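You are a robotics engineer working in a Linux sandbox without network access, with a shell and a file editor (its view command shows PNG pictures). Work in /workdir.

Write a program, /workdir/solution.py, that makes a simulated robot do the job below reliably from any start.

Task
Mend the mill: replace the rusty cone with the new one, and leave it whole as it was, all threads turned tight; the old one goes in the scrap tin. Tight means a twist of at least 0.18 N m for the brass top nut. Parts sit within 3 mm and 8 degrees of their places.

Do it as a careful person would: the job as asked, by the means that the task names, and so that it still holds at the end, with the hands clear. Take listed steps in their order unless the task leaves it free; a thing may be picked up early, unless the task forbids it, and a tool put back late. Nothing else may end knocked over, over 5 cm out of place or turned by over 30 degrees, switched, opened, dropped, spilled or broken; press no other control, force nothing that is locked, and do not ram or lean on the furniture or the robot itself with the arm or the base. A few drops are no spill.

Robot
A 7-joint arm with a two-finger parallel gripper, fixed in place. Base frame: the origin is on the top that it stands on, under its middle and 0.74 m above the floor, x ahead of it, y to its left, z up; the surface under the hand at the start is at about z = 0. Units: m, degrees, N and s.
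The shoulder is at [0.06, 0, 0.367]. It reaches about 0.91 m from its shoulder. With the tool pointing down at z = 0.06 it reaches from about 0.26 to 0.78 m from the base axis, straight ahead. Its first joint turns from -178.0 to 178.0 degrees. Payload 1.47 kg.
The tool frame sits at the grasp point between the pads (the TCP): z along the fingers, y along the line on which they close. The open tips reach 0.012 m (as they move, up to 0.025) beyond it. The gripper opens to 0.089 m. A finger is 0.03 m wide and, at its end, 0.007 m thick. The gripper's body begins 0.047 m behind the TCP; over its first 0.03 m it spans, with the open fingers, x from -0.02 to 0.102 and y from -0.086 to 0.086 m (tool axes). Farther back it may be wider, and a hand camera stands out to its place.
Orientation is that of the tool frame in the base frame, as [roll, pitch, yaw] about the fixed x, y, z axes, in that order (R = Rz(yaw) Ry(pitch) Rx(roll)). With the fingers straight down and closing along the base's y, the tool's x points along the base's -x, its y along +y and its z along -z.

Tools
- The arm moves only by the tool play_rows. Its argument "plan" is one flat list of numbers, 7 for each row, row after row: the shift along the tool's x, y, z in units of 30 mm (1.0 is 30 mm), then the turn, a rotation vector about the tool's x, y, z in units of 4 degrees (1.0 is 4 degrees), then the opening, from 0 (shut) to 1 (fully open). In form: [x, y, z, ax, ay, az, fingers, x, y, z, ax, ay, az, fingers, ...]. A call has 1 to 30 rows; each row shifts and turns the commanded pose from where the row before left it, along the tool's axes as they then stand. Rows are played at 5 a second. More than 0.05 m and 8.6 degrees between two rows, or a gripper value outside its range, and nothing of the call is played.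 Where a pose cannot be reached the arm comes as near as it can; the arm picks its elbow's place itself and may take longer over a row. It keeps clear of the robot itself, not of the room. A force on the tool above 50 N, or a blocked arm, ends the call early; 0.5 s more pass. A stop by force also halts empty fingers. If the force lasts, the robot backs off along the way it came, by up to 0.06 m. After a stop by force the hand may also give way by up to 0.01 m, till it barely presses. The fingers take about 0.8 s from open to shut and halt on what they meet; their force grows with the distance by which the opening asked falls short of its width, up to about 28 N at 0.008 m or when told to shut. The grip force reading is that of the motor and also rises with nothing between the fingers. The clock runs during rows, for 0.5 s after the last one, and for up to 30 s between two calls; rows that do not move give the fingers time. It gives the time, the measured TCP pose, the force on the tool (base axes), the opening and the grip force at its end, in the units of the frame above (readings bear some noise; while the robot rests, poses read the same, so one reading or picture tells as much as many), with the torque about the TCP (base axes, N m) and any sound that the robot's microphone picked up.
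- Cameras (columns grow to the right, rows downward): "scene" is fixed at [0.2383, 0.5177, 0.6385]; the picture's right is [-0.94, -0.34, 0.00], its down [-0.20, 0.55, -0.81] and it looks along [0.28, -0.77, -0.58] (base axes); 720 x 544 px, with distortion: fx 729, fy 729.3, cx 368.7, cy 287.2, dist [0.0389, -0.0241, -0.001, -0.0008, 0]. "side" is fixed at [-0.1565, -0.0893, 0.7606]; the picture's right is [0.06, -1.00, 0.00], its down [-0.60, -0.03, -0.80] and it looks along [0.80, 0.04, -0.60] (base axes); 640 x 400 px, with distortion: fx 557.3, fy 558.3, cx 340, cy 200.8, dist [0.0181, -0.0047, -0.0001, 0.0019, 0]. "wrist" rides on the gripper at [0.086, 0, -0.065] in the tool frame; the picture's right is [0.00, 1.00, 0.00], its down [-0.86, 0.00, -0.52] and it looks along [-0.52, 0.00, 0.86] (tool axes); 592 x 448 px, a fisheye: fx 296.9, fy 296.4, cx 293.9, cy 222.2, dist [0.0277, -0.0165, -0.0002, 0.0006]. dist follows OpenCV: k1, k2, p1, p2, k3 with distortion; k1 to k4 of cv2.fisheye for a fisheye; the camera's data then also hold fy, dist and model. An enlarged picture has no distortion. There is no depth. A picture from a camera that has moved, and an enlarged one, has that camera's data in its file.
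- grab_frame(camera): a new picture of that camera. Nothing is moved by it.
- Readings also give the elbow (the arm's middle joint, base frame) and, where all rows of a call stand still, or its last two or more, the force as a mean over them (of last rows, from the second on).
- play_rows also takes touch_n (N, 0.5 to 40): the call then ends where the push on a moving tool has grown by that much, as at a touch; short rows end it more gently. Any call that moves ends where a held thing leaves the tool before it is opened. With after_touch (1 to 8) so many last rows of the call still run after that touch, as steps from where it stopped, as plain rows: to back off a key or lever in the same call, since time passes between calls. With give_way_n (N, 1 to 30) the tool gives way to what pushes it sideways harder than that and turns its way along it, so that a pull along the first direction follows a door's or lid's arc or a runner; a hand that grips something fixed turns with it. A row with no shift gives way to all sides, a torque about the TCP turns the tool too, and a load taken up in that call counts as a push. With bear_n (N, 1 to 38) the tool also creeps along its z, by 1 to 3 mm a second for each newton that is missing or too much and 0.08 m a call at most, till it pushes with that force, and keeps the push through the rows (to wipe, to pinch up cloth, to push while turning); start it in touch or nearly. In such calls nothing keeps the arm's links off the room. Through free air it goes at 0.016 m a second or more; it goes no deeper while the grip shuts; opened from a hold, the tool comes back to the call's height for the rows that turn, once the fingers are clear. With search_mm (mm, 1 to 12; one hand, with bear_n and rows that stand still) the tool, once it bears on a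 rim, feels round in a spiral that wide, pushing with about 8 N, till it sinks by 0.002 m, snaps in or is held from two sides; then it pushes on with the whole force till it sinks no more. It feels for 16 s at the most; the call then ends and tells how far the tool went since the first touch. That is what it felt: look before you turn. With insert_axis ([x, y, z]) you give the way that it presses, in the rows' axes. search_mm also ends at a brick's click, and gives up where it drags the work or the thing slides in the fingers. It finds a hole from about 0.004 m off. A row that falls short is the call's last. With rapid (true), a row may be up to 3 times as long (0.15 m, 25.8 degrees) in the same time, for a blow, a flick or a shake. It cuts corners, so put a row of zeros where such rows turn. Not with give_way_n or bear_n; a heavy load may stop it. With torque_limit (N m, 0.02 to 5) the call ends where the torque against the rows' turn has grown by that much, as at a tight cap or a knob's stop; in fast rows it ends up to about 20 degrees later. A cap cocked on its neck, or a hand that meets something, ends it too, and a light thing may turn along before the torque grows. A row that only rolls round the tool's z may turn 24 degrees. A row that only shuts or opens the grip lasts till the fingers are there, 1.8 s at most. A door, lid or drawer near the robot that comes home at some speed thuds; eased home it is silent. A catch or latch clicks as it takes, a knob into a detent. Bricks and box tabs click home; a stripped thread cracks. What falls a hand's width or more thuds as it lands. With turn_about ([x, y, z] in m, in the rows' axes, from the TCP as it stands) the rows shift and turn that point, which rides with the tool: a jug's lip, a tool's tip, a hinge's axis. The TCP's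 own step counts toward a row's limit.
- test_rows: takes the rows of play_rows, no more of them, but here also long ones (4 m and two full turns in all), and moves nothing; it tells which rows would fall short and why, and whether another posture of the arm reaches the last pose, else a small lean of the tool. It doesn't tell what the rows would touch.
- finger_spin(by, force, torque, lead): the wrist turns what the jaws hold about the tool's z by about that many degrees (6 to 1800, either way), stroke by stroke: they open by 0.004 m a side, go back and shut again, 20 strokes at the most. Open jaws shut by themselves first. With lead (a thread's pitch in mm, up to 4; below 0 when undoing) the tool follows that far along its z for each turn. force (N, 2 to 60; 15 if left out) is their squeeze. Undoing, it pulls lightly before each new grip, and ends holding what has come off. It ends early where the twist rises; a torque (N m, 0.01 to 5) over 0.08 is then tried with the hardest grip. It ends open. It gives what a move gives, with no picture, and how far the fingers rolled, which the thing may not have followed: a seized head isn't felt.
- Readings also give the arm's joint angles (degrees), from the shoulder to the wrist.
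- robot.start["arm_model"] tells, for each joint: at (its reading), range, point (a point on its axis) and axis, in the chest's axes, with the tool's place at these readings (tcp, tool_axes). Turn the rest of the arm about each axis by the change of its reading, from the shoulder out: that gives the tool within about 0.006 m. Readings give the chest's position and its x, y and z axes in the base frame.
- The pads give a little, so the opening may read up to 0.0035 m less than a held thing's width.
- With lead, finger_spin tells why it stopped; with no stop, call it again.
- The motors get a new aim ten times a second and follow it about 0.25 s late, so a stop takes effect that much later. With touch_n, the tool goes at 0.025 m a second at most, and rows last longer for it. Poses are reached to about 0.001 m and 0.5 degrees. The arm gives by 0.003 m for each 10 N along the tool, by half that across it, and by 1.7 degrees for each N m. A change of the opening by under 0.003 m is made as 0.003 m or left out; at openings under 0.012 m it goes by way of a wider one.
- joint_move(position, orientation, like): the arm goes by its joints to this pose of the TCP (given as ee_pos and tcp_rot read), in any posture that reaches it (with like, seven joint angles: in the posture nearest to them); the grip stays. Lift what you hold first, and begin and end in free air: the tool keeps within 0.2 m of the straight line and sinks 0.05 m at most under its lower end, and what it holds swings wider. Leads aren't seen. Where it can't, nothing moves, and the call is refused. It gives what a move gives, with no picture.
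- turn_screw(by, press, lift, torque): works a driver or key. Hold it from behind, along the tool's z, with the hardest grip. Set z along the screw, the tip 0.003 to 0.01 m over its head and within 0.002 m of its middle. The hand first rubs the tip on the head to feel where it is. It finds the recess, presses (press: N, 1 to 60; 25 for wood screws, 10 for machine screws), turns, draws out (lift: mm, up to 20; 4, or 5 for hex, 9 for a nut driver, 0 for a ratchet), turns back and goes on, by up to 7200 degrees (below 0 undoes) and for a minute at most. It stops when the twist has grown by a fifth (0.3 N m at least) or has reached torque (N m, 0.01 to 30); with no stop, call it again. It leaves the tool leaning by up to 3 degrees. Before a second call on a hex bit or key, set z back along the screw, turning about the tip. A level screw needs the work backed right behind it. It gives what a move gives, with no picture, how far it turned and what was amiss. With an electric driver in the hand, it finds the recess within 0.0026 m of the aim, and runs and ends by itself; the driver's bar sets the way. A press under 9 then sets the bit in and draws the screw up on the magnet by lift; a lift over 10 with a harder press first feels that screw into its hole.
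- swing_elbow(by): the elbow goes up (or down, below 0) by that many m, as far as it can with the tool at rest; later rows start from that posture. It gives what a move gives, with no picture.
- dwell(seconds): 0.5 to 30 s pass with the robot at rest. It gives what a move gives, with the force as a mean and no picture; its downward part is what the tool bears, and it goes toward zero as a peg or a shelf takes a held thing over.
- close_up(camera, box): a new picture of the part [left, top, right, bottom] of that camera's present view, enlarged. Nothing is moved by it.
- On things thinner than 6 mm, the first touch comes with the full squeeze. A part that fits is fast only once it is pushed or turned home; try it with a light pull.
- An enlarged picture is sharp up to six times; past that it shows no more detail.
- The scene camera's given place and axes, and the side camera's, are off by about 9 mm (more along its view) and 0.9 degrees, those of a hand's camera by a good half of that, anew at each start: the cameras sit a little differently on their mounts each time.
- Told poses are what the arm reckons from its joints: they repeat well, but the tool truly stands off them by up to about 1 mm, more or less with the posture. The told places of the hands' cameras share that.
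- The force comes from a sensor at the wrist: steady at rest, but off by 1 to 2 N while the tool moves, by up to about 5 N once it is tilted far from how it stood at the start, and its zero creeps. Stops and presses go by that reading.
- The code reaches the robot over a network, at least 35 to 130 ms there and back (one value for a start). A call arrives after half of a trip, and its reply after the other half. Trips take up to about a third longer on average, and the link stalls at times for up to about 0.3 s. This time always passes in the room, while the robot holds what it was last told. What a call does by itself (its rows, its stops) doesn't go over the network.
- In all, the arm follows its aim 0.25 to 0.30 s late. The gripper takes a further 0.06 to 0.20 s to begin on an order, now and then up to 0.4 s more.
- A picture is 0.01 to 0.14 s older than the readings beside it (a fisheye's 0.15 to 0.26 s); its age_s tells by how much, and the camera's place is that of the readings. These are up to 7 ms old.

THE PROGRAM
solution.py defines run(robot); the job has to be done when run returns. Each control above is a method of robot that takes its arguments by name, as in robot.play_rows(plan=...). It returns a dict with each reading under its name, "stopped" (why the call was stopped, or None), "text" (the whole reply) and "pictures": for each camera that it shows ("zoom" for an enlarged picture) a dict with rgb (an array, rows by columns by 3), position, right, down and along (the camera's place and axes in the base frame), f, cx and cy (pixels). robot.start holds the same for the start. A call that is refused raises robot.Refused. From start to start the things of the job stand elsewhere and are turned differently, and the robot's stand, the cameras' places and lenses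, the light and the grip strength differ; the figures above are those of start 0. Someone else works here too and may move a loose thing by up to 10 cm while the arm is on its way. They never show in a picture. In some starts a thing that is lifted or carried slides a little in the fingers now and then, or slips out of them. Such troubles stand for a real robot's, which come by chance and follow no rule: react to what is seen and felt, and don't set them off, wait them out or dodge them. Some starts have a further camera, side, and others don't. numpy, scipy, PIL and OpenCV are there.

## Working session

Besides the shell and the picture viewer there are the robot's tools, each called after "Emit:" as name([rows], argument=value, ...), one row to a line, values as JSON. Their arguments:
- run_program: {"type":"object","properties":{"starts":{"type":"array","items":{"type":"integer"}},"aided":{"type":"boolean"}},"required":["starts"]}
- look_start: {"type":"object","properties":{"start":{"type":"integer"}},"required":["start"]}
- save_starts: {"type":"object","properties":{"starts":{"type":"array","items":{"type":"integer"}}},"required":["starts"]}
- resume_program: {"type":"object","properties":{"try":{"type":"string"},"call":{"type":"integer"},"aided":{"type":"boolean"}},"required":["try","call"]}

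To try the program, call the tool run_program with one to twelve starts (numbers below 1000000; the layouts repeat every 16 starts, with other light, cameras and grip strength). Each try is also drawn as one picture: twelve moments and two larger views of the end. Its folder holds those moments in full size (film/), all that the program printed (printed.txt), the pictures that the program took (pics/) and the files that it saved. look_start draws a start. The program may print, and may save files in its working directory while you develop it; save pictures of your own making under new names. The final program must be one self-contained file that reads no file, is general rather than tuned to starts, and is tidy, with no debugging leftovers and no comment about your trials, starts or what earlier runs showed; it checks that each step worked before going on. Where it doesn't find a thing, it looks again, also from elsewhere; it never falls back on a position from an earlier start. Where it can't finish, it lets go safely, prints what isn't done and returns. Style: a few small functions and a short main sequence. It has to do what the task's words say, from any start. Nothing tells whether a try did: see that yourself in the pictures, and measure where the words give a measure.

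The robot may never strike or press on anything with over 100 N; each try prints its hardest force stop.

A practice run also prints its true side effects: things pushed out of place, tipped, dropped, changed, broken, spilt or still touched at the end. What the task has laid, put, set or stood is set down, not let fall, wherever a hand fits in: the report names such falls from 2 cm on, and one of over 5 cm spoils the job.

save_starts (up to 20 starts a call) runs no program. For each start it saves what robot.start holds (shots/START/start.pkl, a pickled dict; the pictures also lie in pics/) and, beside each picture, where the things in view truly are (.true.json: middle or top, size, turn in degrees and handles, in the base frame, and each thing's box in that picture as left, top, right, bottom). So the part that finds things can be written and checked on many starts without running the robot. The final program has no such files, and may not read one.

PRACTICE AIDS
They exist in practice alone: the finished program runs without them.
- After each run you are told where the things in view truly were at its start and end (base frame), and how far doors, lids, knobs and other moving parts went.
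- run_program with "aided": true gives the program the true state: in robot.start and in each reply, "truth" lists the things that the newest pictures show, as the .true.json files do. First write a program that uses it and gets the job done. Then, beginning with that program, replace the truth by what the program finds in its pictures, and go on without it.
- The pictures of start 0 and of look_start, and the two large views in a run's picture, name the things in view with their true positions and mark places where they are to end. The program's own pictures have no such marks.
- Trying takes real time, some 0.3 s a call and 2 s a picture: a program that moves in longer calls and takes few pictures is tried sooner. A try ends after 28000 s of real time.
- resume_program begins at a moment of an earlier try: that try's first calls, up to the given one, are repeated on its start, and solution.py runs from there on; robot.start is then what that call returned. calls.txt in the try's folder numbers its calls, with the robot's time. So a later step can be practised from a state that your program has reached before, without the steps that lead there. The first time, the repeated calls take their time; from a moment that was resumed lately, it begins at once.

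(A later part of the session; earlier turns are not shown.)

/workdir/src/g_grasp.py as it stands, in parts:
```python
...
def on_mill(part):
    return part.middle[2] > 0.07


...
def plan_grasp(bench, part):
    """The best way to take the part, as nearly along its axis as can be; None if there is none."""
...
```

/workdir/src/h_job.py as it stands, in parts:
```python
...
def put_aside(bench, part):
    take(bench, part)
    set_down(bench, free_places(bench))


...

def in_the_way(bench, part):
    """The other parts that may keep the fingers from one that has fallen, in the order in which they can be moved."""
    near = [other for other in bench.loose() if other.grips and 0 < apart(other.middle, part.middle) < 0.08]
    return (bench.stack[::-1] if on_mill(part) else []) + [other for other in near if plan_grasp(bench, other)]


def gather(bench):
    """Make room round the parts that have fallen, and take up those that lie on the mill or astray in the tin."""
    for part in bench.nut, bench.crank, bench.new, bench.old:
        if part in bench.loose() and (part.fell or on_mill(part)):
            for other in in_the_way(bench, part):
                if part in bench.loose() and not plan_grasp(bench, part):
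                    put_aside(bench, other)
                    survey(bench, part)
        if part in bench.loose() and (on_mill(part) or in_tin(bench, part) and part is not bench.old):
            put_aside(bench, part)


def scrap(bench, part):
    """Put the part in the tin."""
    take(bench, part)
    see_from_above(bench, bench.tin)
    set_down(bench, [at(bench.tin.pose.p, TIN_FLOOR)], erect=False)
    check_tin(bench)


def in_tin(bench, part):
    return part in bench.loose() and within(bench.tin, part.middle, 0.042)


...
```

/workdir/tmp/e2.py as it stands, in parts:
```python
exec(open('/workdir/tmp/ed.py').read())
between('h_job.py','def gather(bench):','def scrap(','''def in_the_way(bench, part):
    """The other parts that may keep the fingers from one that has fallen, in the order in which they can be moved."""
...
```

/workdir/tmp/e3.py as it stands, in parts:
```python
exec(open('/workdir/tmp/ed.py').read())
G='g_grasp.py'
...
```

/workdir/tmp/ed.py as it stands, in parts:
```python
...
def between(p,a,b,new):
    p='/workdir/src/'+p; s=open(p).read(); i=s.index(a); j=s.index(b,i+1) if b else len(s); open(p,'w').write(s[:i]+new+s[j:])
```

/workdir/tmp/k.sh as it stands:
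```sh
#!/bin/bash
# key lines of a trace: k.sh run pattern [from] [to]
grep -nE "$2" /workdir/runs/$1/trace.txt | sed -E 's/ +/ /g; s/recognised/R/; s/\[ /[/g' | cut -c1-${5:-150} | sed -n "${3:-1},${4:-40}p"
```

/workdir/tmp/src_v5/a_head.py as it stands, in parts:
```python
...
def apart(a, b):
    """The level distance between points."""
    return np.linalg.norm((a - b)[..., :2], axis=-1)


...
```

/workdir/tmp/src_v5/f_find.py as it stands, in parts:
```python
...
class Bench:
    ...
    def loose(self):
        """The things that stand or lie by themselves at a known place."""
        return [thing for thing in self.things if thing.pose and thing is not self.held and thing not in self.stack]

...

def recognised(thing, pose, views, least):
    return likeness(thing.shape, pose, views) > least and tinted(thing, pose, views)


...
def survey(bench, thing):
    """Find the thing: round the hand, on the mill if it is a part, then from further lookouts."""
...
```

Emit:
run_program(starts=[55,62,49,53,58,44], aided=true)

```text
start 55: the program ran to its end; ended at 1264 s after 342 calls; force stops 0; side effects: mill cone worn was dropped, not set down; mill crank was dropped, not set down; mill nut was dropped, not set down; picture: runs/025_start55/film.png
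truly, at the start (base frame, m): pimento mill middle [0.38, -0.501, 0.081], turned -82.0 degrees; new cone middle [0.316, -0.632, 0.026], turned 50.0 degrees; mill crank middle [0.384, -0.533, 0.155], turned -82.0 degrees; brass top nut middle [0.38, -0.501, 0.161], turned -82.0 degrees; rusty cone middle [0.38, -0.501, 0.112], turned -82.0 degrees; scrap tin top [0.181, -0.509, 0.004], turned 46.0 degrees; wooden pusher middle [0.165, -0.352, 0.035], turned -90.0 degrees; scrap tin middle [0.181, -0.509, 0.011], turned 46.0 degrees; grater crank middle [0.308, -0.34, 0.016], turned 0.0 degrees; thumb nut middle [0.212, -0.286, 0.012], turned -90.0 degrees; thumb nut middle [0.15, -0.286, 0.012], turned -90.0 degrees; crank grip middle [0.29, -0.25, 0.023], turned -90.0 degrees; grater drum middle [0.37, -0.258, 0.046], turned -90.0 degrees
truly, at the end (base frame, m): pimento mill middle [0.381, -0.497, 0.081], turned -82.0 degrees; new cone middle [0.381, -0.497, 0.112], turned 26.0 degrees; mill crank middle [0.385, -0.53, 0.155], turned -84.0 degrees; brass top nut middle [0.381, -0.498, 0.161], turned -98.0 degrees; rusty cone middle [0.175, -0.507, 0.016], turned -30.0 degrees; scrap tin top [0.176, -0.506, 0.004], turned 48.0 degrees; scrap tin middle [0.176, -0.506, 0.011], turned 48.0 degrees; wooden pusher middle [0.165, -0.352, 0.035], turned -90.0 degrees; grater crank middle [0.308, -0.34, 0.016], turned 0.0 degrees; thumb nut middle [0.15, -0.286, 0.012], turned -90.0 degrees; thumb nut middle [0.212, -0.286, 0.012], turned -90.0 degrees; crank grip middle [0.29, -0.25, 0.023], turned -90.0 degrees; lock pin middle [0.178, -0.225, 0.009], turned -90.0 degrees; grater drum middle [0.37, -0.258, 0.046], turned -90.0 degrees; pimento mill leaflet middle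 [0.582, -0.524, 0.133], turned -90.0 degrees
Trouble: the part slipped out of the fingers
Trouble: the crank is not seen on the shaft
Trouble: the part slipped out of the fingers
Trouble: the arm did not get where it was sent

start 62: the program ran to its end; ended at 1078 s after 292 calls; force stops 0; side effects: none; picture: runs/025_start62/film.png
truly, at the start (base frame, m): pimento mill middle [0.387, -0.501, 0.081], turned -76.0 degrees; new cone middle [0.05, -0.486, 0.026], turned -37.0 degrees; mill crank middle [0.395, -0.533, 0.155], turned -76.0 degrees; brass top nut middle [0.387, -0.501, 0.161], turned -76.0 degrees; rusty cone middle [0.388, -0.501, 0.112], turned -76.0 degrees; scrap tin top [0.203, -0.492, 0.004], turned -75.0 degrees; scrap tin middle [0.203, -0.492, 0.011], turned -75.0 degrees; wooden pusher middle [0.215, -0.252, 0.035], turned -90.0 degrees
truly, at the end (base frame, m): pimento mill middle [0.388, -0.5, 0.081], turned -77.0 degrees; new cone middle [0.389, -0.5, 0.112], turned -45.0 degrees; mill crank middle [0.395, -0.532, 0.155], turned -78.0 degrees; brass top nut middle [0.388, -0.5, 0.161], turned 82.0 degrees; rusty cone middle [0.203, -0.495, 0.016], turned -47.0 degrees; scrap tin top [0.202, -0.49, 0.004], turned -74.0 degrees; scrap tin middle [0.202, -0.49, 0.011], turned -74.0 degrees; wooden pusher middle [0.215, -0.252, 0.035], turned -90.0 degrees; grater crank middle [0.358, -0.24, 0.016], turned 0.0 degrees; thumb nut middle [0.2, -0.186, 0.012], turned -90.0 degrees; thumb nut middle [0.262, -0.186, 0.012], turned -90.0 degrees; pimento mill leaflet middle [0.602, -0.436, 0.133], turned -91.0 degrees; lock pin middle [0.228, -0.125, 0.009], turned -90.0 degrees
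Trouble: the part slipped out of the fingers
Trouble: the part slipped out of the fingers

start 49: the program ran to its end; ended at 1061 s after 258 calls; force stops 0; side effects: none; picture: runs/025_start49/film.png
truly, at the start (base frame, m): pimento mill middle [0.301, -0.66, 0.081], turned -132.0 degrees; new cone middle [0.255, -0.43, 0.026], turned 149.0 degrees; mill crank middle [0.28, -0.685, 0.155], turned -132.0 degrees; brass top nut middle [0.301, -0.66, 0.161], turned -132.0 degrees; rusty cone middle [0.301, -0.66, 0.112], turned -132.0 degrees; scrap tin top [0.132, -0.532, 0.004], turned -95.0 degrees
truly, at the end (base frame, m): pimento mill middle [0.302, -0.659, 0.081], turned -131.0 degrees; new cone middle [0.302, -0.659, 0.112], turned -13.0 degrees; mill crank middle [0.281, -0.684, 0.155], turned -130.0 degrees; brass top nut middle [0.302, -0.659, 0.161], turned 52.0 degrees; rusty cone middle [0.133, -0.531, 0.03], turned 103.0 degrees; scrap tin top [0.132, -0.532, 0.004], turned -95.0 degrees; scrap tin middle [0.132, -0.532, 0.011], turned -95.0 degrees; wooden pusher middle [0.165, -0.352, 0.035], turned -90.0 degrees; thumb nut middle [0.15, -0.286, 0.012], turned -90.0 degrees; thumb nut middle [0.212, -0.286, 0.012], turned -90.0 degrees; grater crank middle [0.308, -0.34, 0.016], turned 0.0 degrees; lock pin middle [0.178, -0.225, 0.009], turned -90.0 degrees; crank grip middle [0.29, -0.25, 0.023], turned -90.0 degrees; grater drum middle [0.37, -0.258, 0.046], turned -90.0 degrees; pimento mill leaflet middle [0.549, -0.529, 0.133], turned -88.0 degrees
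Trouble: the part slipped out of the fingers

start 53: the program ran to its end; ended at 1072 s after 296 calls; force stops 0; side effects: none; picture: runs/025_start53/film.png
truly, at the start (base frame, m): pimento mill middle [0.633, -0.072, 0.081], turned -27.0 degrees; new cone middle [0.494, -0.333, 0.026], turned 47.0 degrees; mill crank middle [0.663, -0.087, 0.155], turned -27.0 degrees; brass top nut middle [0.633, -0.072, 0.161], turned -27.0 degrees; rusty cone middle [0.633, -0.072, 0.112], turned -27.0 degrees; scrap tin top [0.44, -0.164, 0.004], turned 68.0 degrees; scrap tin middle [0.44, -0.164, 0.011], turned 68.0 degrees; wooden pusher middle [0.33, -0.026, 0.035], turned -45.0 degrees; thumb nut middle [0.317, 0.054, 0.012], turned -45.0 degrees; thumb nut middle [0.273, 0.01, 0.012], turned -45.0 degrees; grater crank middle [0.423, 0.084, 0.016], turned 45.0 degrees
truly, at the end (base frame, m): pimento mill middle [0.633, -0.071, 0.081], turned -26.0 degrees; new cone middle [0.633, -0.071, 0.112], turned -23.0 degrees; mill crank middle [0.663, -0.084, 0.155], turned -26.0 degrees; brass top nut middle [0.633, -0.071, 0.161], turned -70.0 degrees; rusty cone middle [0.443, -0.164, 0.03], turned -120.0 degrees; scrap tin top [0.44, -0.164, 0.004], turned 68.0 degrees; scrap tin middle [0.44, -0.164, 0.011], turned 68.0 degrees; wooden pusher middle [0.33, -0.026, 0.035], turned -45.0 degrees; thumb nut middle [0.273, 0.01, 0.012], turned -45.0 degrees; thumb nut middle [0.317, 0.054, 0.012], turned -45.0 degrees; grater crank middle [0.423, 0.084, 0.016], turned 45.0 degrees; lock pin middle [0.25, 0.073, 0.009], turned -45.0 degrees; grater drum middle [0.409, 0.185, 0.046], turned -45.0 degrees
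Trouble: the part slipped out of the fingers
Trouble: the part slipped out of the fingers

start 58: the program ran to its end; ended at 1899 s after 524 calls; force stops 0; side effects: none; picture: runs/025_start58/film.png
truly, at the start (base frame, m): pimento mill middle [0.37, -0.41, 0.081], turned -75.0 degrees; new cone middle [0.205, -0.481, 0.026], turned -50.0 degrees; mill crank middle [0.379, -0.442, 0.155], turned -75.0 degrees; brass top nut middle [0.37, -0.41, 0.161], turned -75.0 degrees; rusty cone middle [0.371, -0.41, 0.112], turned -75.0 degrees; scrap tin top [0.03, -0.503, 0.004], turned 171.0 degrees; grater drum middle [0.37, -0.158, 0.046], turned -90.0 degrees; crank grip middle [0.29, -0.15, 0.023], turned -90.0 degrees; grater crank middle [0.308, -0.24, 0.016], turned 0.0 degrees; coconut grater leaflet middle [0.584, 0.03, 0.133], turned -90.0 degrees; pimento mill leaflet middle [0.571, -0.436, 0.133], turned -92.0 degrees; green grater base middle [0.32, -0.005, 0.023], turned -90.0 degrees; thumb nut middle [0.212, -0.186, 0.012], turned -90.0 degrees; wooden pusher middle [0.165, -0.252, 0.035], turned -90.0 degrees; thumb nut middle [0.15, -0.186, 0.012], turned -90.0 degrees; lock pin middle [0.178, -0.125, 0.009], turned -90.0 degrees
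truly, at the end (base frame, m): pimento mill middle [0.372, -0.41, 0.081], turned -75.0 degrees; new cone middle [0.372, -0.41, 0.112], turned -115.0 degrees; mill crank middle [0.381, -0.441, 0.155], turned -74.0 degrees; brass top nut middle [0.372, -0.41, 0.161], turned -109.0 degrees; rusty cone middle [0.029, -0.502, 0.03], turned 20.0 degrees; scrap tin top [0.03, -0.503, 0.004], turned 171.0 degrees; scrap tin middle [0.03, -0.503, 0.011], turned 171.0 degrees; wooden pusher middle [0.165, -0.252, 0.035], turned -90.0 degrees; thumb nut middle [0.15, -0.186, 0.012], turned -90.0 degrees; thumb nut middle [0.212, -0.186, 0.012], turned -90.0 degrees
Trouble: the part slipped out of the fingers
Trouble: the part slipped out of the fingers
Trouble: the part slipped out of the fingers
Trouble: the part slipped out of the fingers
Trouble: the part slipped out of the fingers

start 44: the program ran to its end; ended at 2931 s after 704 calls; force stops 0; side effects: mill crank on the floor; picture: runs/025_start44/film.png
truly, at the start (base frame, m): pimento mill middle [0.097, -0.624, 0.081], turned -50.0 degrees; new cone middle [0.404, -0.427, 0.026], turned 142.0 degrees; mill crank middle [0.118, -0.649, 0.155], turned -50.0 degrees; brass top nut middle [0.097, -0.624, 0.161], turned -50.0 degrees; rusty cone middle [0.097, -0.624, 0.112], turned -50.0 degrees; scrap tin top [0.272, -0.48, 0.004], turned 20.0 degrees; wooden pusher middle [0.215, -0.352, 0.035], turned -90.0 degrees; thumb nut middle [0.2, -0.286, 0.012], turned -90.0 degrees
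truly, at the end (base frame, m): pimento mill middle [0.097, -0.624, 0.081], turned -50.0 degrees; new cone middle [0.404, -0.427, 0.026], turned 142.0 degrees; mill crank middle [0.059, -0.747, -0.727], turned 41.0 degrees; brass top nut middle [0.076, -0.436, 0.011], turned -163.0 degrees; rusty cone middle [0.097, -0.624, 0.112], turned -50.0 degrees; scrap tin top [0.272, -0.48, 0.004], turned 20.0 degrees; wooden pusher middle [0.215, -0.352, 0.035], turned -90.0 degrees; scrap tin middle [0.272, -0.48, 0.011], turned 20.0 degrees; thumb nut middle [0.262, -0.286, 0.012], turned -90.0 degrees; thumb nut middle [0.2, -0.286, 0.012], turned -90.0 degrees; grater crank middle [0.358, -0.34, 0.016], turned 0.0 degrees; crank grip middle [0.34, -0.25, 0.023], turned -90.0 degrees; grater drum middle [0.42, -0.258, 0.046], turned -90.0 degrees; lock pin middle [0.228, -0.225, 0.009], turned -90.0 degrees
Trouble: the part slipped out of the fingers
Trouble: the crank is nowhere to be seen
Trouble: the crank is nowhere to be seen
Trouble: the crank is nowhere to be seen
Trouble: the crank is nowhere to be seen
Trouble: the crank is nowhere to be seen
Trouble: the crank is nowhere to be seen
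Trouble: the crank is nowhere to be seen
Trouble: the crank is nowhere to be seen
Trouble: the crank is nowhere to be seen
Trouble: the crank is nowhere to be seen
Trouble: the crank is nowhere to be seen
Trouble: the crank is nowhere to be seen
Trouble: the crank is nowhere to be seen
Not done: the mill is not confirmed whole and tight. On its shaft: ['rusty cone'] The rusty cone is not in the tin.
```

```bash
cd /workdir; tmp/k.sh 025_start55 '==|!!|plan_grasp|left the|see_on_shaft' 1 90 135 | grep -v 'gather\|fetch'
```

```text
4:== survey mill cpu0 mb107
23: see_on_shaft crank like 0.34 dz0.6 [386. -532.7 155.3] y-80.7 t1.6 err [2. 0.3 0.3] y-82 t0
25:== survey scrap tin cpu7 mb265
37:== survey new cone cpu9 mb265
45:== put_aside top nut cpu12 mb277
56: see_on_shaft top nut like 0.72 dz-0.4 [380.2 -499.9 161.2] y0.0 t0.0 err [0.2 1.1 0.2] y-82 t0
57: plan_grasp top nut t0 y-240 l-0 pt[0. 0. 7.] w26 at[0. 0. 20.]
67:== set_down cpu12 mb277
69:!! EMULATED DROP
70:!! TROUBLE the part slipped out of the fingers
71:== back_off cpu12 mb277
75:== survey top nut cpu12 mb277
76:== rummage top nut cpu12 mb277
87: see_on_shaft top nut like 0.24 dzNone None 
97: plan_grasp top nut t123 y-173 l14 pt[0. 0. 7.] w26 at[10. 0. 22.]
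98: plan_grasp top nut t123 y-173 l14 pt[0. 0. 7.] w26 at[10. 0. 22.]
99:== put_aside top nut cpu25 mb288
100: plan_grasp top nut t123 y-173 l14 pt[0. 0. 7.] w26 at[10. 0. 22.]
107:== set_down cpu27 mb288
118:== survey top nut cpu27 mb288
133:== put_aside crank cpu47 mb288
144: see_on_shaft crank like 0.12 dzNone None 
145:!! TROUBLE the crank is not seen on the shaft
146:== back_off cpu54 mb297
150:== survey crank cpu54 mb297
151:== rummage crank cpu54 mb297
162: see_on_shaft crank like 0.10 dzNone None 
175:== scrap rusty cone cpu81 mb313
186: see_on_shaft rusty cone like 0.61 dz0.0 [380.5 -500.1 112. ] y-0.0 t0.0 err [0.5 0.9 0. ] y-91 t0
187: plan_grasp rusty cone t0 y-225 l-0 pt[0. 0. 40.] w18 at[0. 0. 12.]
195:!! EMULATED DROP
196:!! TROUBLE the part slipped out of the fingers
197:== back_off cpu82 mb321
201:== survey rusty cone cpu82 mb321
202:== rummage rusty cone cpu82 mb321
213: see_on_shaft rusty cone like 0.06 dzNone None 
233:== scrap rusty cone cpu105 mb341
243: plan_grasp rusty cone t97 y-14 l-0 pt[0. 0. 40.] w18 at[0. 0. 16.]
247: plan_grasp rusty cone t97 y-13 l-0 pt[0. 0. 40.] w18 at[0. 0. 16.]
251: plan_grasp rusty cone t97 y-13 l-0 pt[0. 0. 40.] w18 at[0. 0. 16.]
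259:== set_down cpu106 mb341
268:== survey rusty cone cpu107 mb341
283:== check_tin cpu114 mb341
290:== put_on new cone cpu115 mb341
292: plan_grasp new cone t0 y-244 l-0 pt[0. 0. 40.] w18 at[0. 0. 12.]
296: plan_grasp new cone t0 y-252 l-0 pt[0. 0. 40.] w18 at[0. 0. 12.]
300: plan_grasp new cone t0 y-245 l-0 pt[0. 0. 40.] w18 at[0. 0. 12.]
326: see_on_shaft new cone like 0.24 dz0.2 [379.4 -499.5 112.2] y-0.0 t0.0 err [-0.6 1.5 0.2] y29 t0
327:== put_on crank cpu116 mb341
329: plan_grasp crank t77 y-263 l-35 pt[36. 0. 4.] w6 at[-5. 0. 22.]
333: plan_grasp crank t77 y-263 l-35 pt[36. 0. 4.] w6 at[-5. -0. 22.]
338:== survey crank cpu118 mb341
350: plan_grasp crank t76 y-262 l-35 pt[36. 0. 4.] w6 at[-5. 0. 22.]
358:!! TROUBLE the arm did not get where it was sent
359:== back_off cpu136 mb341
362:== set_down cpu136 mb341
371:== survey crank cpu138 mb341
388:== put_on new cone cpu156 mb341
389:== put_on crank cpu156 mb341
391: plan_grasp crank t0 y-161 l-0 pt[0. 0. 6.5] w24 at[0. 0. 20.]
395: plan_grasp crank t0 y-161 l-0 pt[0. 0. 6.5] w24 at[0. 0. 20.]
400: plan_grasp crank t0 y-161 l-0 pt[0. 0. 6.5] w24 at[0. 0. 20.]
430: see_on_shaft crank like 0.67 dz1.1 [386.3 -531.4 151.7] y-80.7 t7.5 err [0.3 0.6 -0.3] y-81 t7
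431:== put_on top nut cpu166 mb341
433: plan_grasp top nut t0 y-262 l-0 pt[0. 0. 7.] w26 at[0. 0. 20.]
437: plan_grasp top nut t0 y-270 l-0 pt[0. 0. 7.] w26 at[0. 0. 20.]
441: plan_grasp top nut t0 y-262 l-0 pt[0. 0. 7.] w26 at[0. 0. 20.]
455:== tighten cpu167 mb341
471: see_on_shaft top nut like 0.67 dz-0.1 [381.1 -496.6 161.5] y-0.0 t0.0 err [0.1 1.4 0.5] y-98 t0
482: see_on_shaft crank like 0.44 dz-0.5 [385. -529.2 155.2] y-84.4 t2.1 err [0. 0.8 0.2] y-84 t0
483:== check_tin cpu169 mb341
```

```bash
cd /workdir && grep -n -B14 -A3 -m1 'TROUBLE the part slipped' runs/025_start44/trace.txt | sed -E 's/ +/ /g; s/ j \[[^]]*\]//' | cut -c1-150
```

```text
107-87 pic 31 close_up
108-88 398s play_r [ 96.5 -625.5 249.4] y-21 l-0 F [-0.1 -0.2 0. ] w42.8 
109-89 399s play_r [ 96.4 -625.6 249.6] y-21 l-0 F [-0.3 -0.5 0. ] w42.8 
110-90 pic 32 close_up
111- see_on_shaft crank like 0.70 dz1.3 [ 118.8 -650.8 152.1] y-50.6 t7.2 err [-0.2 -0.8 0.1] y-50 t7
112- plan_grasp crank t7 y-231 l-0 pt[0. 0. 6.5] w24 at[ 0. 0. 20.]
113-91 412s play_r [ 96.5 -625.4 249.5] y-231 l0 F [-0.1 -0.6 0.2] w39.6 
114-92 414s play_r touch_n=8 [ 96.5 -625.4 215.6] y-231 l0 F [-0.1 -0.4 0.2] w39.6 
115-93 417s play_r touch_n=6 [ 96.6 -625.3 165.3] y-231 l0 F [ 0.1 -0.4 -0.1] w39.6 
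116-94 418s play_r [ 97.5 -624.9 165.3] y-231 l0 F [1.3 1.7 0.3] w22.8 
117-95 420s play_r touch_n=12 [ 95.6 -625.4 192. ] y-231 l0 F [-0.1 -0.6 -0.8] w22.8 
118-== set_down cpu25 mb393
119-96 424s play_r [ -42.9 -629.8 249.6] y-226 l-0 F [ 0. -0.5 0. ] w0.0 
120-!! EMULATED DROP
121:!! TROUBLE the part slipped out of the fingers
122-== back_off cpu25 mb393
123-97 426s dwell seconds=2 [ -42.9 -629.8 249.6] y-226 l-0 F [ 0.2 -0.4 -0.1] w0.0 
124-98 428s play_r touch_n=10 [ -42.9 -629.8 249.6] y-226 l-0 F [ 0.1 -0.2 0.3] w0.0 
```

```bash
cd /workdir && ls runs/025_start55; sed -n '96,146p' runs/025_start55/trace.txt | sed -E 's/ +/ /g; s/ j \[[^]]*\]//; s/recognised/R/' | cut -c1-140
```

```text
calls.txt
film
film.png
log.pkl
pics
printed.txt
solution.py
trace.txt
== gather cpu22 mb288
 plan_grasp top nut t123 y-173 l14 pt[0. 0. 7.] w26 at[10. 0. 22.]
 plan_grasp top nut t123 y-173 l14 pt[0. 0. 7.] w26 at[10. 0. 22.]
== put_aside top nut cpu25 mb288
 plan_grasp top nut t123 y-173 l14 pt[0. 0. 7.] w26 at[10. 0. 22.]
66 352s play_r [ 364.3 -499.8 249.6] y-173 l14 F [-0.5 0.5 0.9] w33.7 
67 355s play_r touch_n=8 [ 364.6 -500.1 183.7] y-173 l14 F [-0.6 0.5 1. ] w33.7 
68 358s play_r touch_n=6 [ 352.7 -501. 134.9] y-173 l14 F [-0.6 0.6 1. ] w33.7 
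69 359s play_r [ 353.3 -501. 135.3] y-173 l14 F [0.8 0.8 1. ] w25.6 
70 361s play_r touch_n=12 [ 355.3 -500.2 161.9] y-173 l14 F [-6. 1. -2.] w25.6 
71 362s play_r touch_n=12 [ 359.9 -500.1 164.3] y-172 l14 F [-5.4 0.3 -3.2] w25.6 
== set_down cpu27 mb288
72 369s play_r [ 46.8 -421.5 249.1] y3 l1 F [-0.1 -0.1 0. ] w25.6 
73 370s play_r [ 47.1 -421.8 249.4] y3 l1 F [ 0. -0.3 -0.2] w25.6 
74 371s play_r [ 44.1 -419.6 249.8] y3 l-0 F [ 0. -0.3 -0.2] w25.6 
75 pic 23 close_up
 see_held top nut True like 0.80 [ 2.9 -0.1 18.1] lean 109.5 err [-0.8 -0.1 2.2] y-81 t110
76 375s play_r [ 52.2 -626.9 249.9] y2 l-60 F [-1.5 2.1 0.4] w25.6 
77 384s play_r touch_n=8 [ 52.9 -626.8 54.9] y2 l-60 F [-1.4 2.2 0.6] w25.6 
78 386s play_r touch_n=3 [ 51.6 -626.4 25.6] y2 l-60 F [-1.7 2.1 1.8] w25.6 stopped in row 2: the force on the tool changed by as much as wa
79 388s play_r [ 52.2 -627.3 25.5] y2 l-60 F [-1.5 2.2 1.1] w41.9 
80 389s play_r [ 95.2 -624.9 50.8] y2 l-60 F [-1.6 2.3 1.1] w41.9 
== survey top nut cpu27 mb288
81 394s play_r [ 96.2 -612.3 359.6] y-21 l0 F [ 0.1 -0.1 0.4] w41.9 
82 pic 24 grab_frame
83 398s play_r [ 95.8 -612.6 359.8] y-261 l0 F [ 0.1 -0.1 0.5] w41.9 
84 pic 25 grab_frame
85 404s play_r [ 96.1 -612.4 359.9] y-141 l0 F [ 0. -0.1 0.3] w41.9 
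86 pic 26 grab_frame
87 429s play_r [ 40.5 -596.3 249.1] y39 l0 F [ 0.2 -0.3 0.5] w41.9 
88 pic 27 close_up
89 433s play_r [ 40. -596.5 249.4] y-211 l-0 F [0.2 0. 0.4] w41.9 
90 pic 28 close_up
 R top nut True like 0.86 tint [28 80] [ 43.8 -626. 10.6] y-0.0 t0.0 err [-0.2 -0. -0.4] y-92 t0
91 440s play_r [ 44. -626.2 249.1] y3 l-0 F [ 0. -0.1 0.4] w41.9 
92 pic 29 close_up
 R top nut True like 0.91 tint [26 78] [ 44. -625.9 10.6] y8.0 t0.0 err [-0. 0.1 -0.4] y-92 t0
== put_aside crank cpu47 mb288
93 444s play_r [ 379.4 -498.4 249.4] y-263 l-0 F [-0.1 -0.1 0.4] w41.9 
94 pic 30 close_up
 R mill True like 0.76 tint [10 7] [ 380.2 -499.9 80.5] y7.8 t0.0 err [ 0.2 1.1 -0.5] y-82 t0
95 446s play_r touch_n=8 [ 379.4 -498.5 249.4] y-263 l-0 F [-0.1 -0.1 0.4] w41.9 
96 pic 31 close_up
97 451s play_r [ 380.1 -498.3 250.2] y-143 l-0 F [-0.1 -0.2 0.3] w41.9 
98 pic 32 close_up
99 458s play_r [ 379.9 -498.7 249.8] y8 l-0 F [0. 0. 0.4] w41.9 
100 458s play_r [ 379.9 -498.7 249.8] y8 l0 F [ 0. -0.1 0.4] w41.9 
101 pic 33 close_up
 see_on_shaft crank like 0.12 dzNone None 
!! TROUBLE the crank is not seen on the shaft
== back_off cpu54 mb297
```

```bash
cd /workdir && sed -n '348,372p;400,456p' runs/025_start55/trace.txt | sed -E 's/ +/ /g; s/ j \[[^]]*\]//; s/recognised/R/' | cut -c1-140
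```

```text
241 pic 85 close_up
 R crank True like 0.65 tint [83 16] [ 464.4 -703.2 13.7] y96.4 t75.6 err [1.4 0.8 0.7] y96 t76
 plan_grasp crank t76 y-262 l-35 pt[36. 0. 4.] w6 at[-5. 0. 22.]
242 860s play_r [ 446.8 -664.6 250. ] y-262 l-35 F [-0.8 -0.1 0.4] w22.0 
243 868s play_r touch_n=8 [ 447.1 -664.7 71.7] y-262 l-35 F [-0.9 0.5 0.2] w22.0 
244 871s play_r touch_n=6 [ 453.3 -693.9 35.4] y-262 l-35 F [-0.8 0.4 0.4] w22.0 
245 872s play_r touch_n=6 [ 453.3 -694.6 36.4] y-262 l-36 F [-0.8 0.3 0.2] w22.0 
246 873s play_r touch_n=6 [ 452.8 -694.6 35. ] y-263 l-35 F [-0.9 0.4 0.3] w22.0 
247 874s play_r [ 452.7 -694.2 34.6] y-262 l-35 F [-0.8 0.4 0.2] w6.8 
248 876s play_r touch_n=12 [ 443. -673.4 46.2] y-263 l-34 F [-0.9 0.3 -0.5] w6.8 
!! TROUBLE the arm did not get where it was sent
== back_off cpu136 mb341
249 879s dwell seconds=2 [ 443.1 -673.5 46.2] y-263 l-34 F [-0.9 0.3 -0.4] w6.8 
250 888s play_r touch_n=10 [ 441.9 -674.4 250.4] y-263 l-34 F [-1.1 0.3 -0.4] w6.8 
== set_down cpu136 mb341
251 893s play_r [ 44.6 -403.1 249.7] y26 l0 F [-0.1 0. -0.4] w6.8 
252 pic 86 close_up
 see_held crank False like 0.17 [22.1 4.7 43.5] lean 36.4 err [-3.7 -0.7 7.6] y26 t90
253 897s play_r [ 35.3 -398.8 249.5] y26 l0 F [-0.1 0.1 -0.4] w6.8 
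254 903s play_r touch_n=8 [ 35.5 -398.1 134.5] y26 l0 F [ 0. 0.1 -0.4] w6.8 
255 907s play_r touch_n=3 [ 35.9 -398.2 58.3] y26 l0 F [-0.2 0.1 -0.4] w6.8 stopped in row 3: the force on the tool changed by as much as wa
256 908s play_r [ 35.7 -398.1 59.2] y26 l0 F [-0.1 -0.1 0.5] w23.2 
257 910s play_r [ 36.3 -397.9 108.3] y26 l0 F [-0.1 0.1 0.4] w23.2 
== survey crank cpu138 mb341
258 914s play_r [ 35.5 -420.5 359.9] y-25 l0 F [-0.1 0.1 0.4] w23.2 
 plan_grasp crank t0 y-161 l-0 pt[0. 0. 6.5] w24 at[ 0. 0. 20.]
276 977s play_r touch_n=8 [ 3.1 -391.2 76.5] y-161 l0 F [0. 0. 0.3] w39.6 
277 980s play_r touch_n=6 [ 2.8 -390.5 26.2] y-161 l0 F [ 0. -0.1 0.5] w39.6 
278 982s play_r [ 2.8 -390.5 26.2] y-161 l0 F [-0.1 0. 0.4] w22.9 
279 984s play_r touch_n=12 [ 3. -390.4 55.8] y-161 l0 F [ 0. -0.2 -0.2] w22.9 
280 989s play_r [ 259.9 -519.7 250.4] y-261 l0 F [ 0.1 -0.2 -0.2] w22.9 
281 pic 95 close_up
 R mill True like 0.74 tint [6 6] [ 381.1 -497. 80.5] y8.3 t0.0 err [ 1.1 2. -0.5] y-82 t0
282 990s play_r touch_n=8 [ 261.5 -517.6 250.7] y-261 l0 F [ 0.1 -0.2 -0.3] w22.9 
283 992s play_r touch_n=8 [ 262. -515.3 249.1] y-261 l-0 F [ 0.1 -0.2 -0.3] w22.9 
284 pic 96 close_up
 R mill True like 0.75 tint [7 6] [ 381.1 -497.1 80.5] y8.3 t0.0 err [ 1.1 1.9 -0.5] y-82 t0
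285 995s play_r [ 380.9 -496.3 249.4] y-260 l0 F [ 0.1 -0.1 -0.3] w22.9 
286 997s play_r touch_n=8 [ 380.5 -495.9 211.7] y-260 l0 F [ 0.1 -0.2 -0.3] w22.9 
287 pic 97 close_up
 see_held crank True like 0.72 [ 0.4 0. 25. ] lean -1.4 err [-0. -0.3 1.4] y-81 t0
288 1000s play_r [ 381. -496.6 190.3] y-260 l1 F [ 0.1 0. -0.3] w22.9 
289 1002s play_r touch_n=6 [ 380.5 -498.5 163.9] y-260 l1 F [ 0. -0.1 1.2] w22.9 stopped in row 2: the force on the tool changed by as much 
290 1004s play_r [ 380.4 -498.5 163.9] y-260 l1 F [ 0.1 -0.3 0.5] w39.2 
291 1005s play_r [ 380.3 -499.5 214.3] y-260 l1 F [ 0. -0.1 0.3] w39.2 
292 1007s play_r touch_n=8 [ 380.9 -497.7 249.6] y-262 l0 F [0.1 0. 0.5] w39.2 
293 pic 98 close_up
 R mill True like 0.67 tint [7 7] [ 380.9 -497.7 80.5] y8.3 t0.0 err [ 0.9 1.3 -0.5] y-82 t0
294 1008s play_r touch_n=8 [ 380.9 -497.6 249.4] y-262 l0 F [ 0.2 -0.1 0.4] w39.2 
295 pic 99 close_up
296 1014s play_r [ 380.8 -498.2 249.7] y-142 l0 F [ 0.3 -0.1 0.4] w39.2 
297 pic 100 close_up
298 1020s play_r [ 380.7 -497.7 250. ] y8 l-0 F [ 0.2 -0.1 0.4] w39.2 
299 1021s play_r [ 380.9 -497.6 250. ] y8 l-0 F [ 0.2 -0.1 0.3] w39.2 
300 pic 101 close_up
 see_on_shaft crank like 0.67 dz1.1 [ 386.3 -531.4 151.7] y-80.7 t7.5 err [ 0.3 0.6 -0.3] y-81 t7
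== put_on top nut cpu166 mb341
== fetch top nut cpu166 mb341
 plan_grasp top nut t0 y-262 l-0 pt[0. 0. 7.] w26 at[ 0. 0. 20.]
301 1032s play_r [ 44. -626. 249.4] y-262 l-0 F [-0.3 -0.5 0.4] w42.5 
302 pic 102 close_up
 R top nut True like 0.91 tint [26 80] [ 44.7 -625.4 10.6] y0.0 t0.0 err [ 0.7 0.6 -0.4] y-92 t0
 plan_grasp top nut t0 y-270 l-0 pt[0. 0. 7.] w26 at[ 0. 0. 20.]
303 1040s play_r touch_n=8 [ 44.9 -625.2 76.4] y90 l-0 F [ 0.2 -0.1 0.5] w42.5 
304 pic 103 close_up
 R top nut True like 0.72 tint [27 79] [ 44.4 -626.1 10.6] y8.0 t0.0 err [ 0.4 -0.1 -0.4] y-92 t0
 plan_grasp top nut t0 y-262 l-0 pt[0. 0. 7.] w26 at[ 0. 0. 20.]
305 1041s play_r touch_n=8 [ 44.7 -626. 76.8] y-262 l-0 F [0. 0.1 0.5] w42.5 
306 1044s play_r touch_n=6 [ 44.5 -625.9 26.7] y-262 l-0 F [ 0.2 -0.2 0.6] w42.5 
307 1045s play_r [ 44.5 -625.8 26.8] y-262 l-0 F [ 0.3 -0.1 0.8] w26.8 
308 1047s play_r touch_n=12 [ 44.7 -626.2 56.3] y-262 l-0 F [ 0.1 -0.1 -0.2] w26.8 
309 1052s play_r [ 311.1 -506. 249.9] y-263 l0 F [-0.3 0. 0.1] w26.8 
310 pic 104 close_up
 R mill True like 0.64 tint [7 7] [ 380.8 -497.7 80.5] y8.6 t0.0 err [ 0.8 1.3 -0.5] y-82 t0
311 1054s play_r [ 381.3 -496.7 250.1] y-263 l0 F [ 0. 0. -0.1] w26.8 
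312 1056s play_r touch_n=8 [ 380.7 -497.3 213. ] y-263 l0 F [0.1 0. 0.2] w26.8 
313 pic 105 close_up
 see_held top nut True like 0.65 [ 0.3 -0. 25.8] lean -0.0 err [-0.3 0.4 0.8] y-93 t0
314 1058s play_r [ 380.9 -496.8 192. ] y-263 l0 F [0.2 0.1 0. ] w26.8 
315 1059s play_r touch_n=6 [ 381.2 -497. 185.1] y-263 l-0 F [ 0.3 -0.6 -1.6] w25.6 stopped in row 1: the force on the tool changed by as muc
== tighten cpu167 mb341
316 1121s finger by=900 force=30 lead=1.25 torque=0.27 [ 381.5 -497.3 182.1] y-263 l0 F [0.2 0.1 0.4] w39.2 900.0 
```

```bash
cd /workdir && python3 tmp/t_drops.py > tmp/drops.txt; grep ' R ' tmp/drops.txt | cut -c1-70; echo; grep -c ' e ' tmp/drops.txt; grep ' e ' tmp/drops.txt | grep -E 'lost|z-' | cut -c1-70
```

```text
crank      z 54 mill 326 R moved   34 z  17 t0 23_start48
crank      z 55 mill 370 R moved   36 z  12 t90 23_start57
crank      z 57 mill 245 R moved   32 z  17 t0 21_start54
crank      z141 mill 272 R moved    9 z  17 t0 24_start50
crank      z250 mill 122 R moved   42 z  17 t0 21_start48
crank      z250 mill 129 R moved   39 z  13 t76 25_start58
new cone   z 81 mill 388 R moved    2 z  26 t0 20_start47
new cone   z 82 mill 251 R moved    3 z  26 t0 21_start50
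new cone   z 83 mill 438 R moved    1 z  26 t0 24_start59
new cone   z187 mill   0 R lost 19_start31
new cone   z202 mill 282 R moved   58 z  12 t97 20_start47
new cone   z221 mill 253 R moved    2 z  26 t0 24_start50
new cone   z246 mill 180 R moved   82 z  12 t97 25_start58
new cone   z250 mill 287 R moved   72 z  12 t97 24_start59
new cone   z251 mill 156 R moved   62 z  12 t97 21_start50
rusty cone z189 mill 141 R moved   39 z  26 t0 23_start59
rusty cone z250 mill 221 R moved  107 z  12 t97 23_start59
rusty cone z251 mill 317 R moved   41 z  26 t0 25_start58
top nut    z 57 mill 291 R moved    8 z  11 t0 24_start63
top nut    z 58 mill 213 R moved    9 z  11 t0 24_start50
top nut    z190 mill 202 R moved   15 z  13 t90 22_start48
top nut    z199 mill 357 R moved   61 z  11 t0 18_start33
top nut    z250 mill 177 R moved    4 z  11 t0 23_start57
top nut    z250 mill 181 R moved   47 z  11 t146 22_start56
top nut    z250 mill 204 R lost 22_start48
top nut    z250 mill 234 R moved   54 z  11 t146 22_start52
top nut    z250 mill 378 R moved   28 z  11 t0 23_start59
top nut    z251 mill  11 R moved   10 z 169 t0 19_start29
top nut    z251 mill 252 R moved  242 z  13 t90 22_start48

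77
crank      z249 mill   0 e lost 19_start29
crank      z250 mill   1 e lost 22_start52
crank      z250 mill 140 e lost 25_start44
new cone   z182 mill 141 e lost 18_start29
top nut    z250 mill  10 e moved  177 z-727 t90 19_start32
```

```bash
cd /workdir && cat > tmp/e4.py <<'E'
exec(open('/workdir/tmp/ed.py').read())
between('h_job.py','def in_the_way(bench, part):','def scrap(','''def in_the_way(bench, part):
    """The other parts that may keep the fingers from a loose one, in the order in which they can be moved."""
    near = [other for other in bench.loose() if other.grips and 0 < apart(other.middle, part.middle) < 0.08]
    return (bench.stack[::-1] if on_mill(part) else []) + [other for other in near if plan_grasp(bench, other)]


def blocked(bench, part):
    """Whether the part lies under the crank, which it would lift off, or the fingers cannot get at it."""
    return part in bench.loose() and (on_mill(part) and bench.crank in bench.stack or not plan_grasp(bench, part))


def gather(bench):
    """Make room round the loose parts, and take up those that have fallen on the mill or astray into the tin."""
    for part in bench.nut, bench.crank, bench.new, bench.old:
        for other in in_the_way(bench, part) if part in bench.loose() else ():
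            if blocked(bench, part):
                put_aside(bench, other)
                survey(bench, part)
        if part in bench.loose() and (on_mill(part) or in_tin(bench, part) and part is not bench.old):
            put_aside(bench, part)


''')
E
python3 tmp/e4.py
cat > tmp/p2.py <<'E'

SEED, MAXD, PD, ROWS, ATTEMPTS = 5, 1, {"top nut": 1}, [3], 14
E
python3 build.py tmp/foot.py tmp/drop.py tmp/p2.py
```

```text
1351 lines
```

Emit:
run_program(starts=[55,43,45,38], aided=true)

```text
start 55: the program ran to its end; ended at 1364 s after 381 calls; force stops 0; side effects: none; picture: runs/026_start55/film.png
truly, at the start (base frame, m): pimento mill middle [0.38, -0.501, 0.081], turned -82.0 degrees; new cone middle [0.316, -0.632, 0.026], turned 50.0 degrees; mill crank middle [0.384, -0.533, 0.155], turned -82.0 degrees; brass top nut middle [0.38, -0.501, 0.161], turned -82.0 degrees; rusty cone middle [0.38, -0.501, 0.112], turned -82.0 degrees; scrap tin top [0.181, -0.509, 0.004], turned 46.0 degrees; wooden pusher middle [0.165, -0.352, 0.035], turned -90.0 degrees; scrap tin middle [0.181, -0.509, 0.011], turned 46.0 degrees; grater crank middle [0.308, -0.34, 0.016], turned 0.0 degrees; thumb nut middle [0.212, -0.286, 0.012], turned -90.0 degrees; thumb nut middle [0.15, -0.286, 0.012], turned -90.0 degrees; crank grip middle [0.29, -0.25, 0.023], turned -90.0 degrees; grater drum middle [0.37, -0.258, 0.046], turned -90.0 degrees
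truly, at the end (base frame, m): pimento mill middle [0.381, -0.501, 0.081], turned -82.0 degrees; new cone middle [0.381, -0.5, 0.112], turned 109.0 degrees; mill crank middle [0.386, -0.533, 0.155], turned -81.0 degrees; brass top nut middle [0.381, -0.501, 0.161], turned -24.0 degrees; rusty cone middle [0.18, -0.509, 0.03], turned -165.0 degrees; scrap tin top [0.181, -0.509, 0.004], turned 46.0 degrees; scrap tin middle [0.181, -0.509, 0.011], turned 46.0 degrees; wooden pusher middle [0.165, -0.352, 0.035], turned -90.0 degrees; grater crank middle [0.308, -0.34, 0.016], turned 0.0 degrees; thumb nut middle [0.15, -0.286, 0.012], turned -90.0 degrees; thumb nut middle [0.212, -0.286, 0.012], turned -90.0 degrees; crank grip middle [0.29, -0.25, 0.023], turned -90.0 degrees; lock pin middle [0.178, -0.225, 0.009], turned -90.0 degrees; grater drum middle [0.37, -0.258, 0.046], turned -90.0 degrees; pimento mill leaflet middle [0.582, -0.524, 0.133], turned -90.0 degrees
Trouble: the part slipped out of the fingers
Trouble: the part slipped out of the fingers

start 43: the program ran to its end; ended at 1151 s after 289 calls; force stops 0; side effects: none; picture: runs/026_start43/film.png
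truly, at the start (base frame, m): pimento mill middle [0.341, -0.48, 0.081], turned -40.0 degrees; new cone middle [0.16, -0.73, 0.026], turned 32.0 degrees; mill crank middle [0.366, -0.502, 0.155], turned -40.0 degrees; brass top nut middle [0.341, -0.48, 0.161], turned -40.0 degrees; rusty cone middle [0.341, -0.48, 0.112], turned -40.0 degrees; scrap tin top [0.13, -0.555, 0.004], turned -30.0 degrees; scrap tin middle [0.13, -0.555, 0.011], turned -30.0 degrees; wooden pusher middle [0.165, -0.352, 0.035], turned -90.0 degrees; thumb nut middle [0.15, -0.286, 0.012], turned -90.0 degrees; thumb nut middle [0.212, -0.286, 0.012], turned -90.0 degrees
truly, at the end (base frame, m): pimento mill middle [0.341, -0.48, 0.081], turned -39.0 degrees; new cone middle [0.341, -0.48, 0.112], turned -49.0 degrees; mill crank middle [0.365, -0.502, 0.155], turned -43.0 degrees; brass top nut middle [0.341, -0.48, 0.161], turned 66.0 degrees; rusty cone middle [0.129, -0.556, 0.03], turned -121.0 degrees; scrap tin top [0.13, -0.555, 0.004], turned -30.0 degrees; scrap tin middle [0.13, -0.555, 0.011], turned -30.0 degrees; wooden pusher middle [0.165, -0.349, 0.035], turned -100.0 degrees; thumb nut middle [0.15, -0.286, 0.012], turned -90.0 degrees; thumb nut middle [0.212, -0.286, 0.012], turned -90.0 degrees; grater crank middle [0.308, -0.34, 0.016], turned 0.0 degrees; lock pin middle [0.178, -0.225, 0.009], turned -90.0 degrees; grater drum middle [0.37, -0.258, 0.046], turned -90.0 degrees
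Trouble: the part slipped out of the fingers
Trouble: the part slipped out of the fingers

start 45: the program ran to its end; ended at 3088 s after 759 calls; force stops 0; side effects: none; picture: runs/026_start45/film.png
truly, at the start (base frame, m): pimento mill middle [0.359, -0.619, 0.081], turned -91.0 degrees; new cone middle [0.228, -0.631, 0.026], turned -77.0 degrees; mill crank middle [0.358, -0.652, 0.155], turned -91.0 degrees; brass top nut middle [0.359, -0.619, 0.161], turned -91.0 degrees; rusty cone middle [0.359, -0.619, 0.112], turned -91.0 degrees; scrap tin top [0.317, -0.411, 0.004], turned -132.0 degrees; scrap tin middle [0.317, -0.411, 0.011], turned -132.0 degrees; wooden pusher middle [0.215, -0.302, 0.035], turned -90.0 degrees; grater crank middle [0.358, -0.29, 0.016], turned 0.0 degrees; pimento mill leaflet middle [0.568, -0.492, 0.133], turned -99.0 degrees; grater drum middle [0.42, -0.208, 0.046], turned -90.0 degrees; thumb nut middle [0.262, -0.236, 0.012], turned -90.0 degrees; crank grip middle [0.34, -0.2, 0.023], turned -90.0 degrees; thumb nut middle [0.2, -0.236, 0.012], turned -90.0 degrees; lock pin middle [0.229, -0.175, 0.009], turned -90.0 degrees
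truly, at the end (base frame, m): pimento mill middle [0.359, -0.62, 0.081], turned -91.0 degrees; new cone middle [0.228, -0.631, 0.026], turned -77.0 degrees; mill crank middle [0.358, -0.654, 0.152], turned -91.0 degrees; brass top nut middle [0.359, -0.597, 0.106], turned -41.0 degrees; rusty cone middle [0.359, -0.62, 0.112], turned -90.0 degrees; scrap tin top [0.317, -0.411, 0.004], turned -132.0 degrees; wooden pusher middle [0.215, -0.302, 0.035], turned -90.0 degrees; thumb nut middle [0.262, -0.236, 0.012], turned -90.0 degrees; thumb nut middle [0.2, -0.236, 0.012], turned -90.0 degrees; scrap tin middle [0.317, -0.411, 0.011], turned -132.0 degrees; grater crank middle [0.358, -0.29, 0.016], turned 0.0 degrees; crank grip middle [0.34, -0.2, 0.023], turned -90.0 degrees; lock pin middle [0.229, -0.175, 0.009], turned -90.0 degrees; grater drum middle [0.42, -0.208, 0.046], turned -90.0 degrees; pimento mill leaflet middle [0.568, -0.492, 0.133], turned -99.0 degrees; green grater base middle [0.37, -0.055, 0.023], turned -90.0 degrees
Trouble: the part slipped out of the fingers
Trouble: the top nut is nowhere to be seen
Trouble: the top nut is nowhere to be seen
Trouble: the top nut is nowhere to be seen
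Trouble: the top nut is nowhere to be seen
Trouble: the top nut is nowhere to be seen
Trouble: the top nut is nowhere to be seen
Trouble: the top nut is nowhere to be seen
Trouble: the top nut is nowhere to be seen
Trouble: the top nut is nowhere to be seen
Trouble: the top nut is nowhere to be seen
Trouble: the top nut is nowhere to be seen
Trouble: the top nut is nowhere to be seen
Trouble: the top nut is nowhere to be seen
Not done: the mill is not confirmed whole and tight. On its shaft: ['rusty cone', 'crank'] The rusty cone is not in the tin.

start 38: the program ran to its end; ended at 979 s after 248 calls; force stops 0; side effects: none; picture: runs/026_start38/film.png
truly, at the start (base frame, m): pimento mill middle [0.342, -0.511, 0.081], turned -88.0 degrees; new cone middle [0.195, -0.497, 0.026], turned 119.0 degrees; mill crank middle [0.343, -0.544, 0.155], turned -88.0 degrees; brass top nut middle [0.342, -0.511, 0.161], turned -88.0 degrees; rusty cone middle [0.342, -0.511, 0.112], turned -88.0 degrees; scrap tin top [0.125, -0.597, 0.004], turned 99.0 degrees; grater drum middle [0.37, -0.208, 0.046], turned -90.0 degrees; crank grip middle [0.29, -0.2, 0.023], turned -90.0 degrees; grater crank middle [0.308, -0.29, 0.016], turned 0.0 degrees; thumb nut middle [0.212, -0.236, 0.012], turned -90.0 degrees; wooden pusher middle [0.165, -0.302, 0.035], turned -90.0 degrees; thumb nut middle [0.15, -0.236, 0.012], turned -90.0 degrees; lock pin middle [0.178, -0.175, 0.009], turned -90.0 degrees; pimento mill leaflet middle [0.551, -0.487, 0.133], turned -90.0 degrees; green grater base middle [0.32, -0.055, 0.023], turned -90.0 degrees; coconut grater leaflet middle [0.584, -0.02, 0.133], turned -90.0 degrees
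truly, at the end (base frame, m): pimento mill middle [0.342, -0.511, 0.081], turned -87.0 degrees; new cone middle [0.343, -0.51, 0.112], turned 95.0 degrees; mill crank middle [0.343, -0.543, 0.155], turned -89.0 degrees; brass top nut middle [0.342, -0.511, 0.161], turned 47.0 degrees; rusty cone middle [0.122, -0.598, 0.03], turned 156.0 degrees; scrap tin top [0.125, -0.597, 0.004], turned 99.0 degrees; scrap tin middle [0.125, -0.597, 0.011], turned 99.0 degrees; wooden pusher middle [0.165, -0.302, 0.035], turned -90.0 degrees; thumb nut middle [0.15, -0.236, 0.012], turned -90.0 degrees; grater crank middle [0.308, -0.29, 0.016], turned 0.0 degrees; thumb nut middle [0.212, -0.236, 0.012], turned -90.0 degrees
Trouble: the part slipped out of the fingers
```

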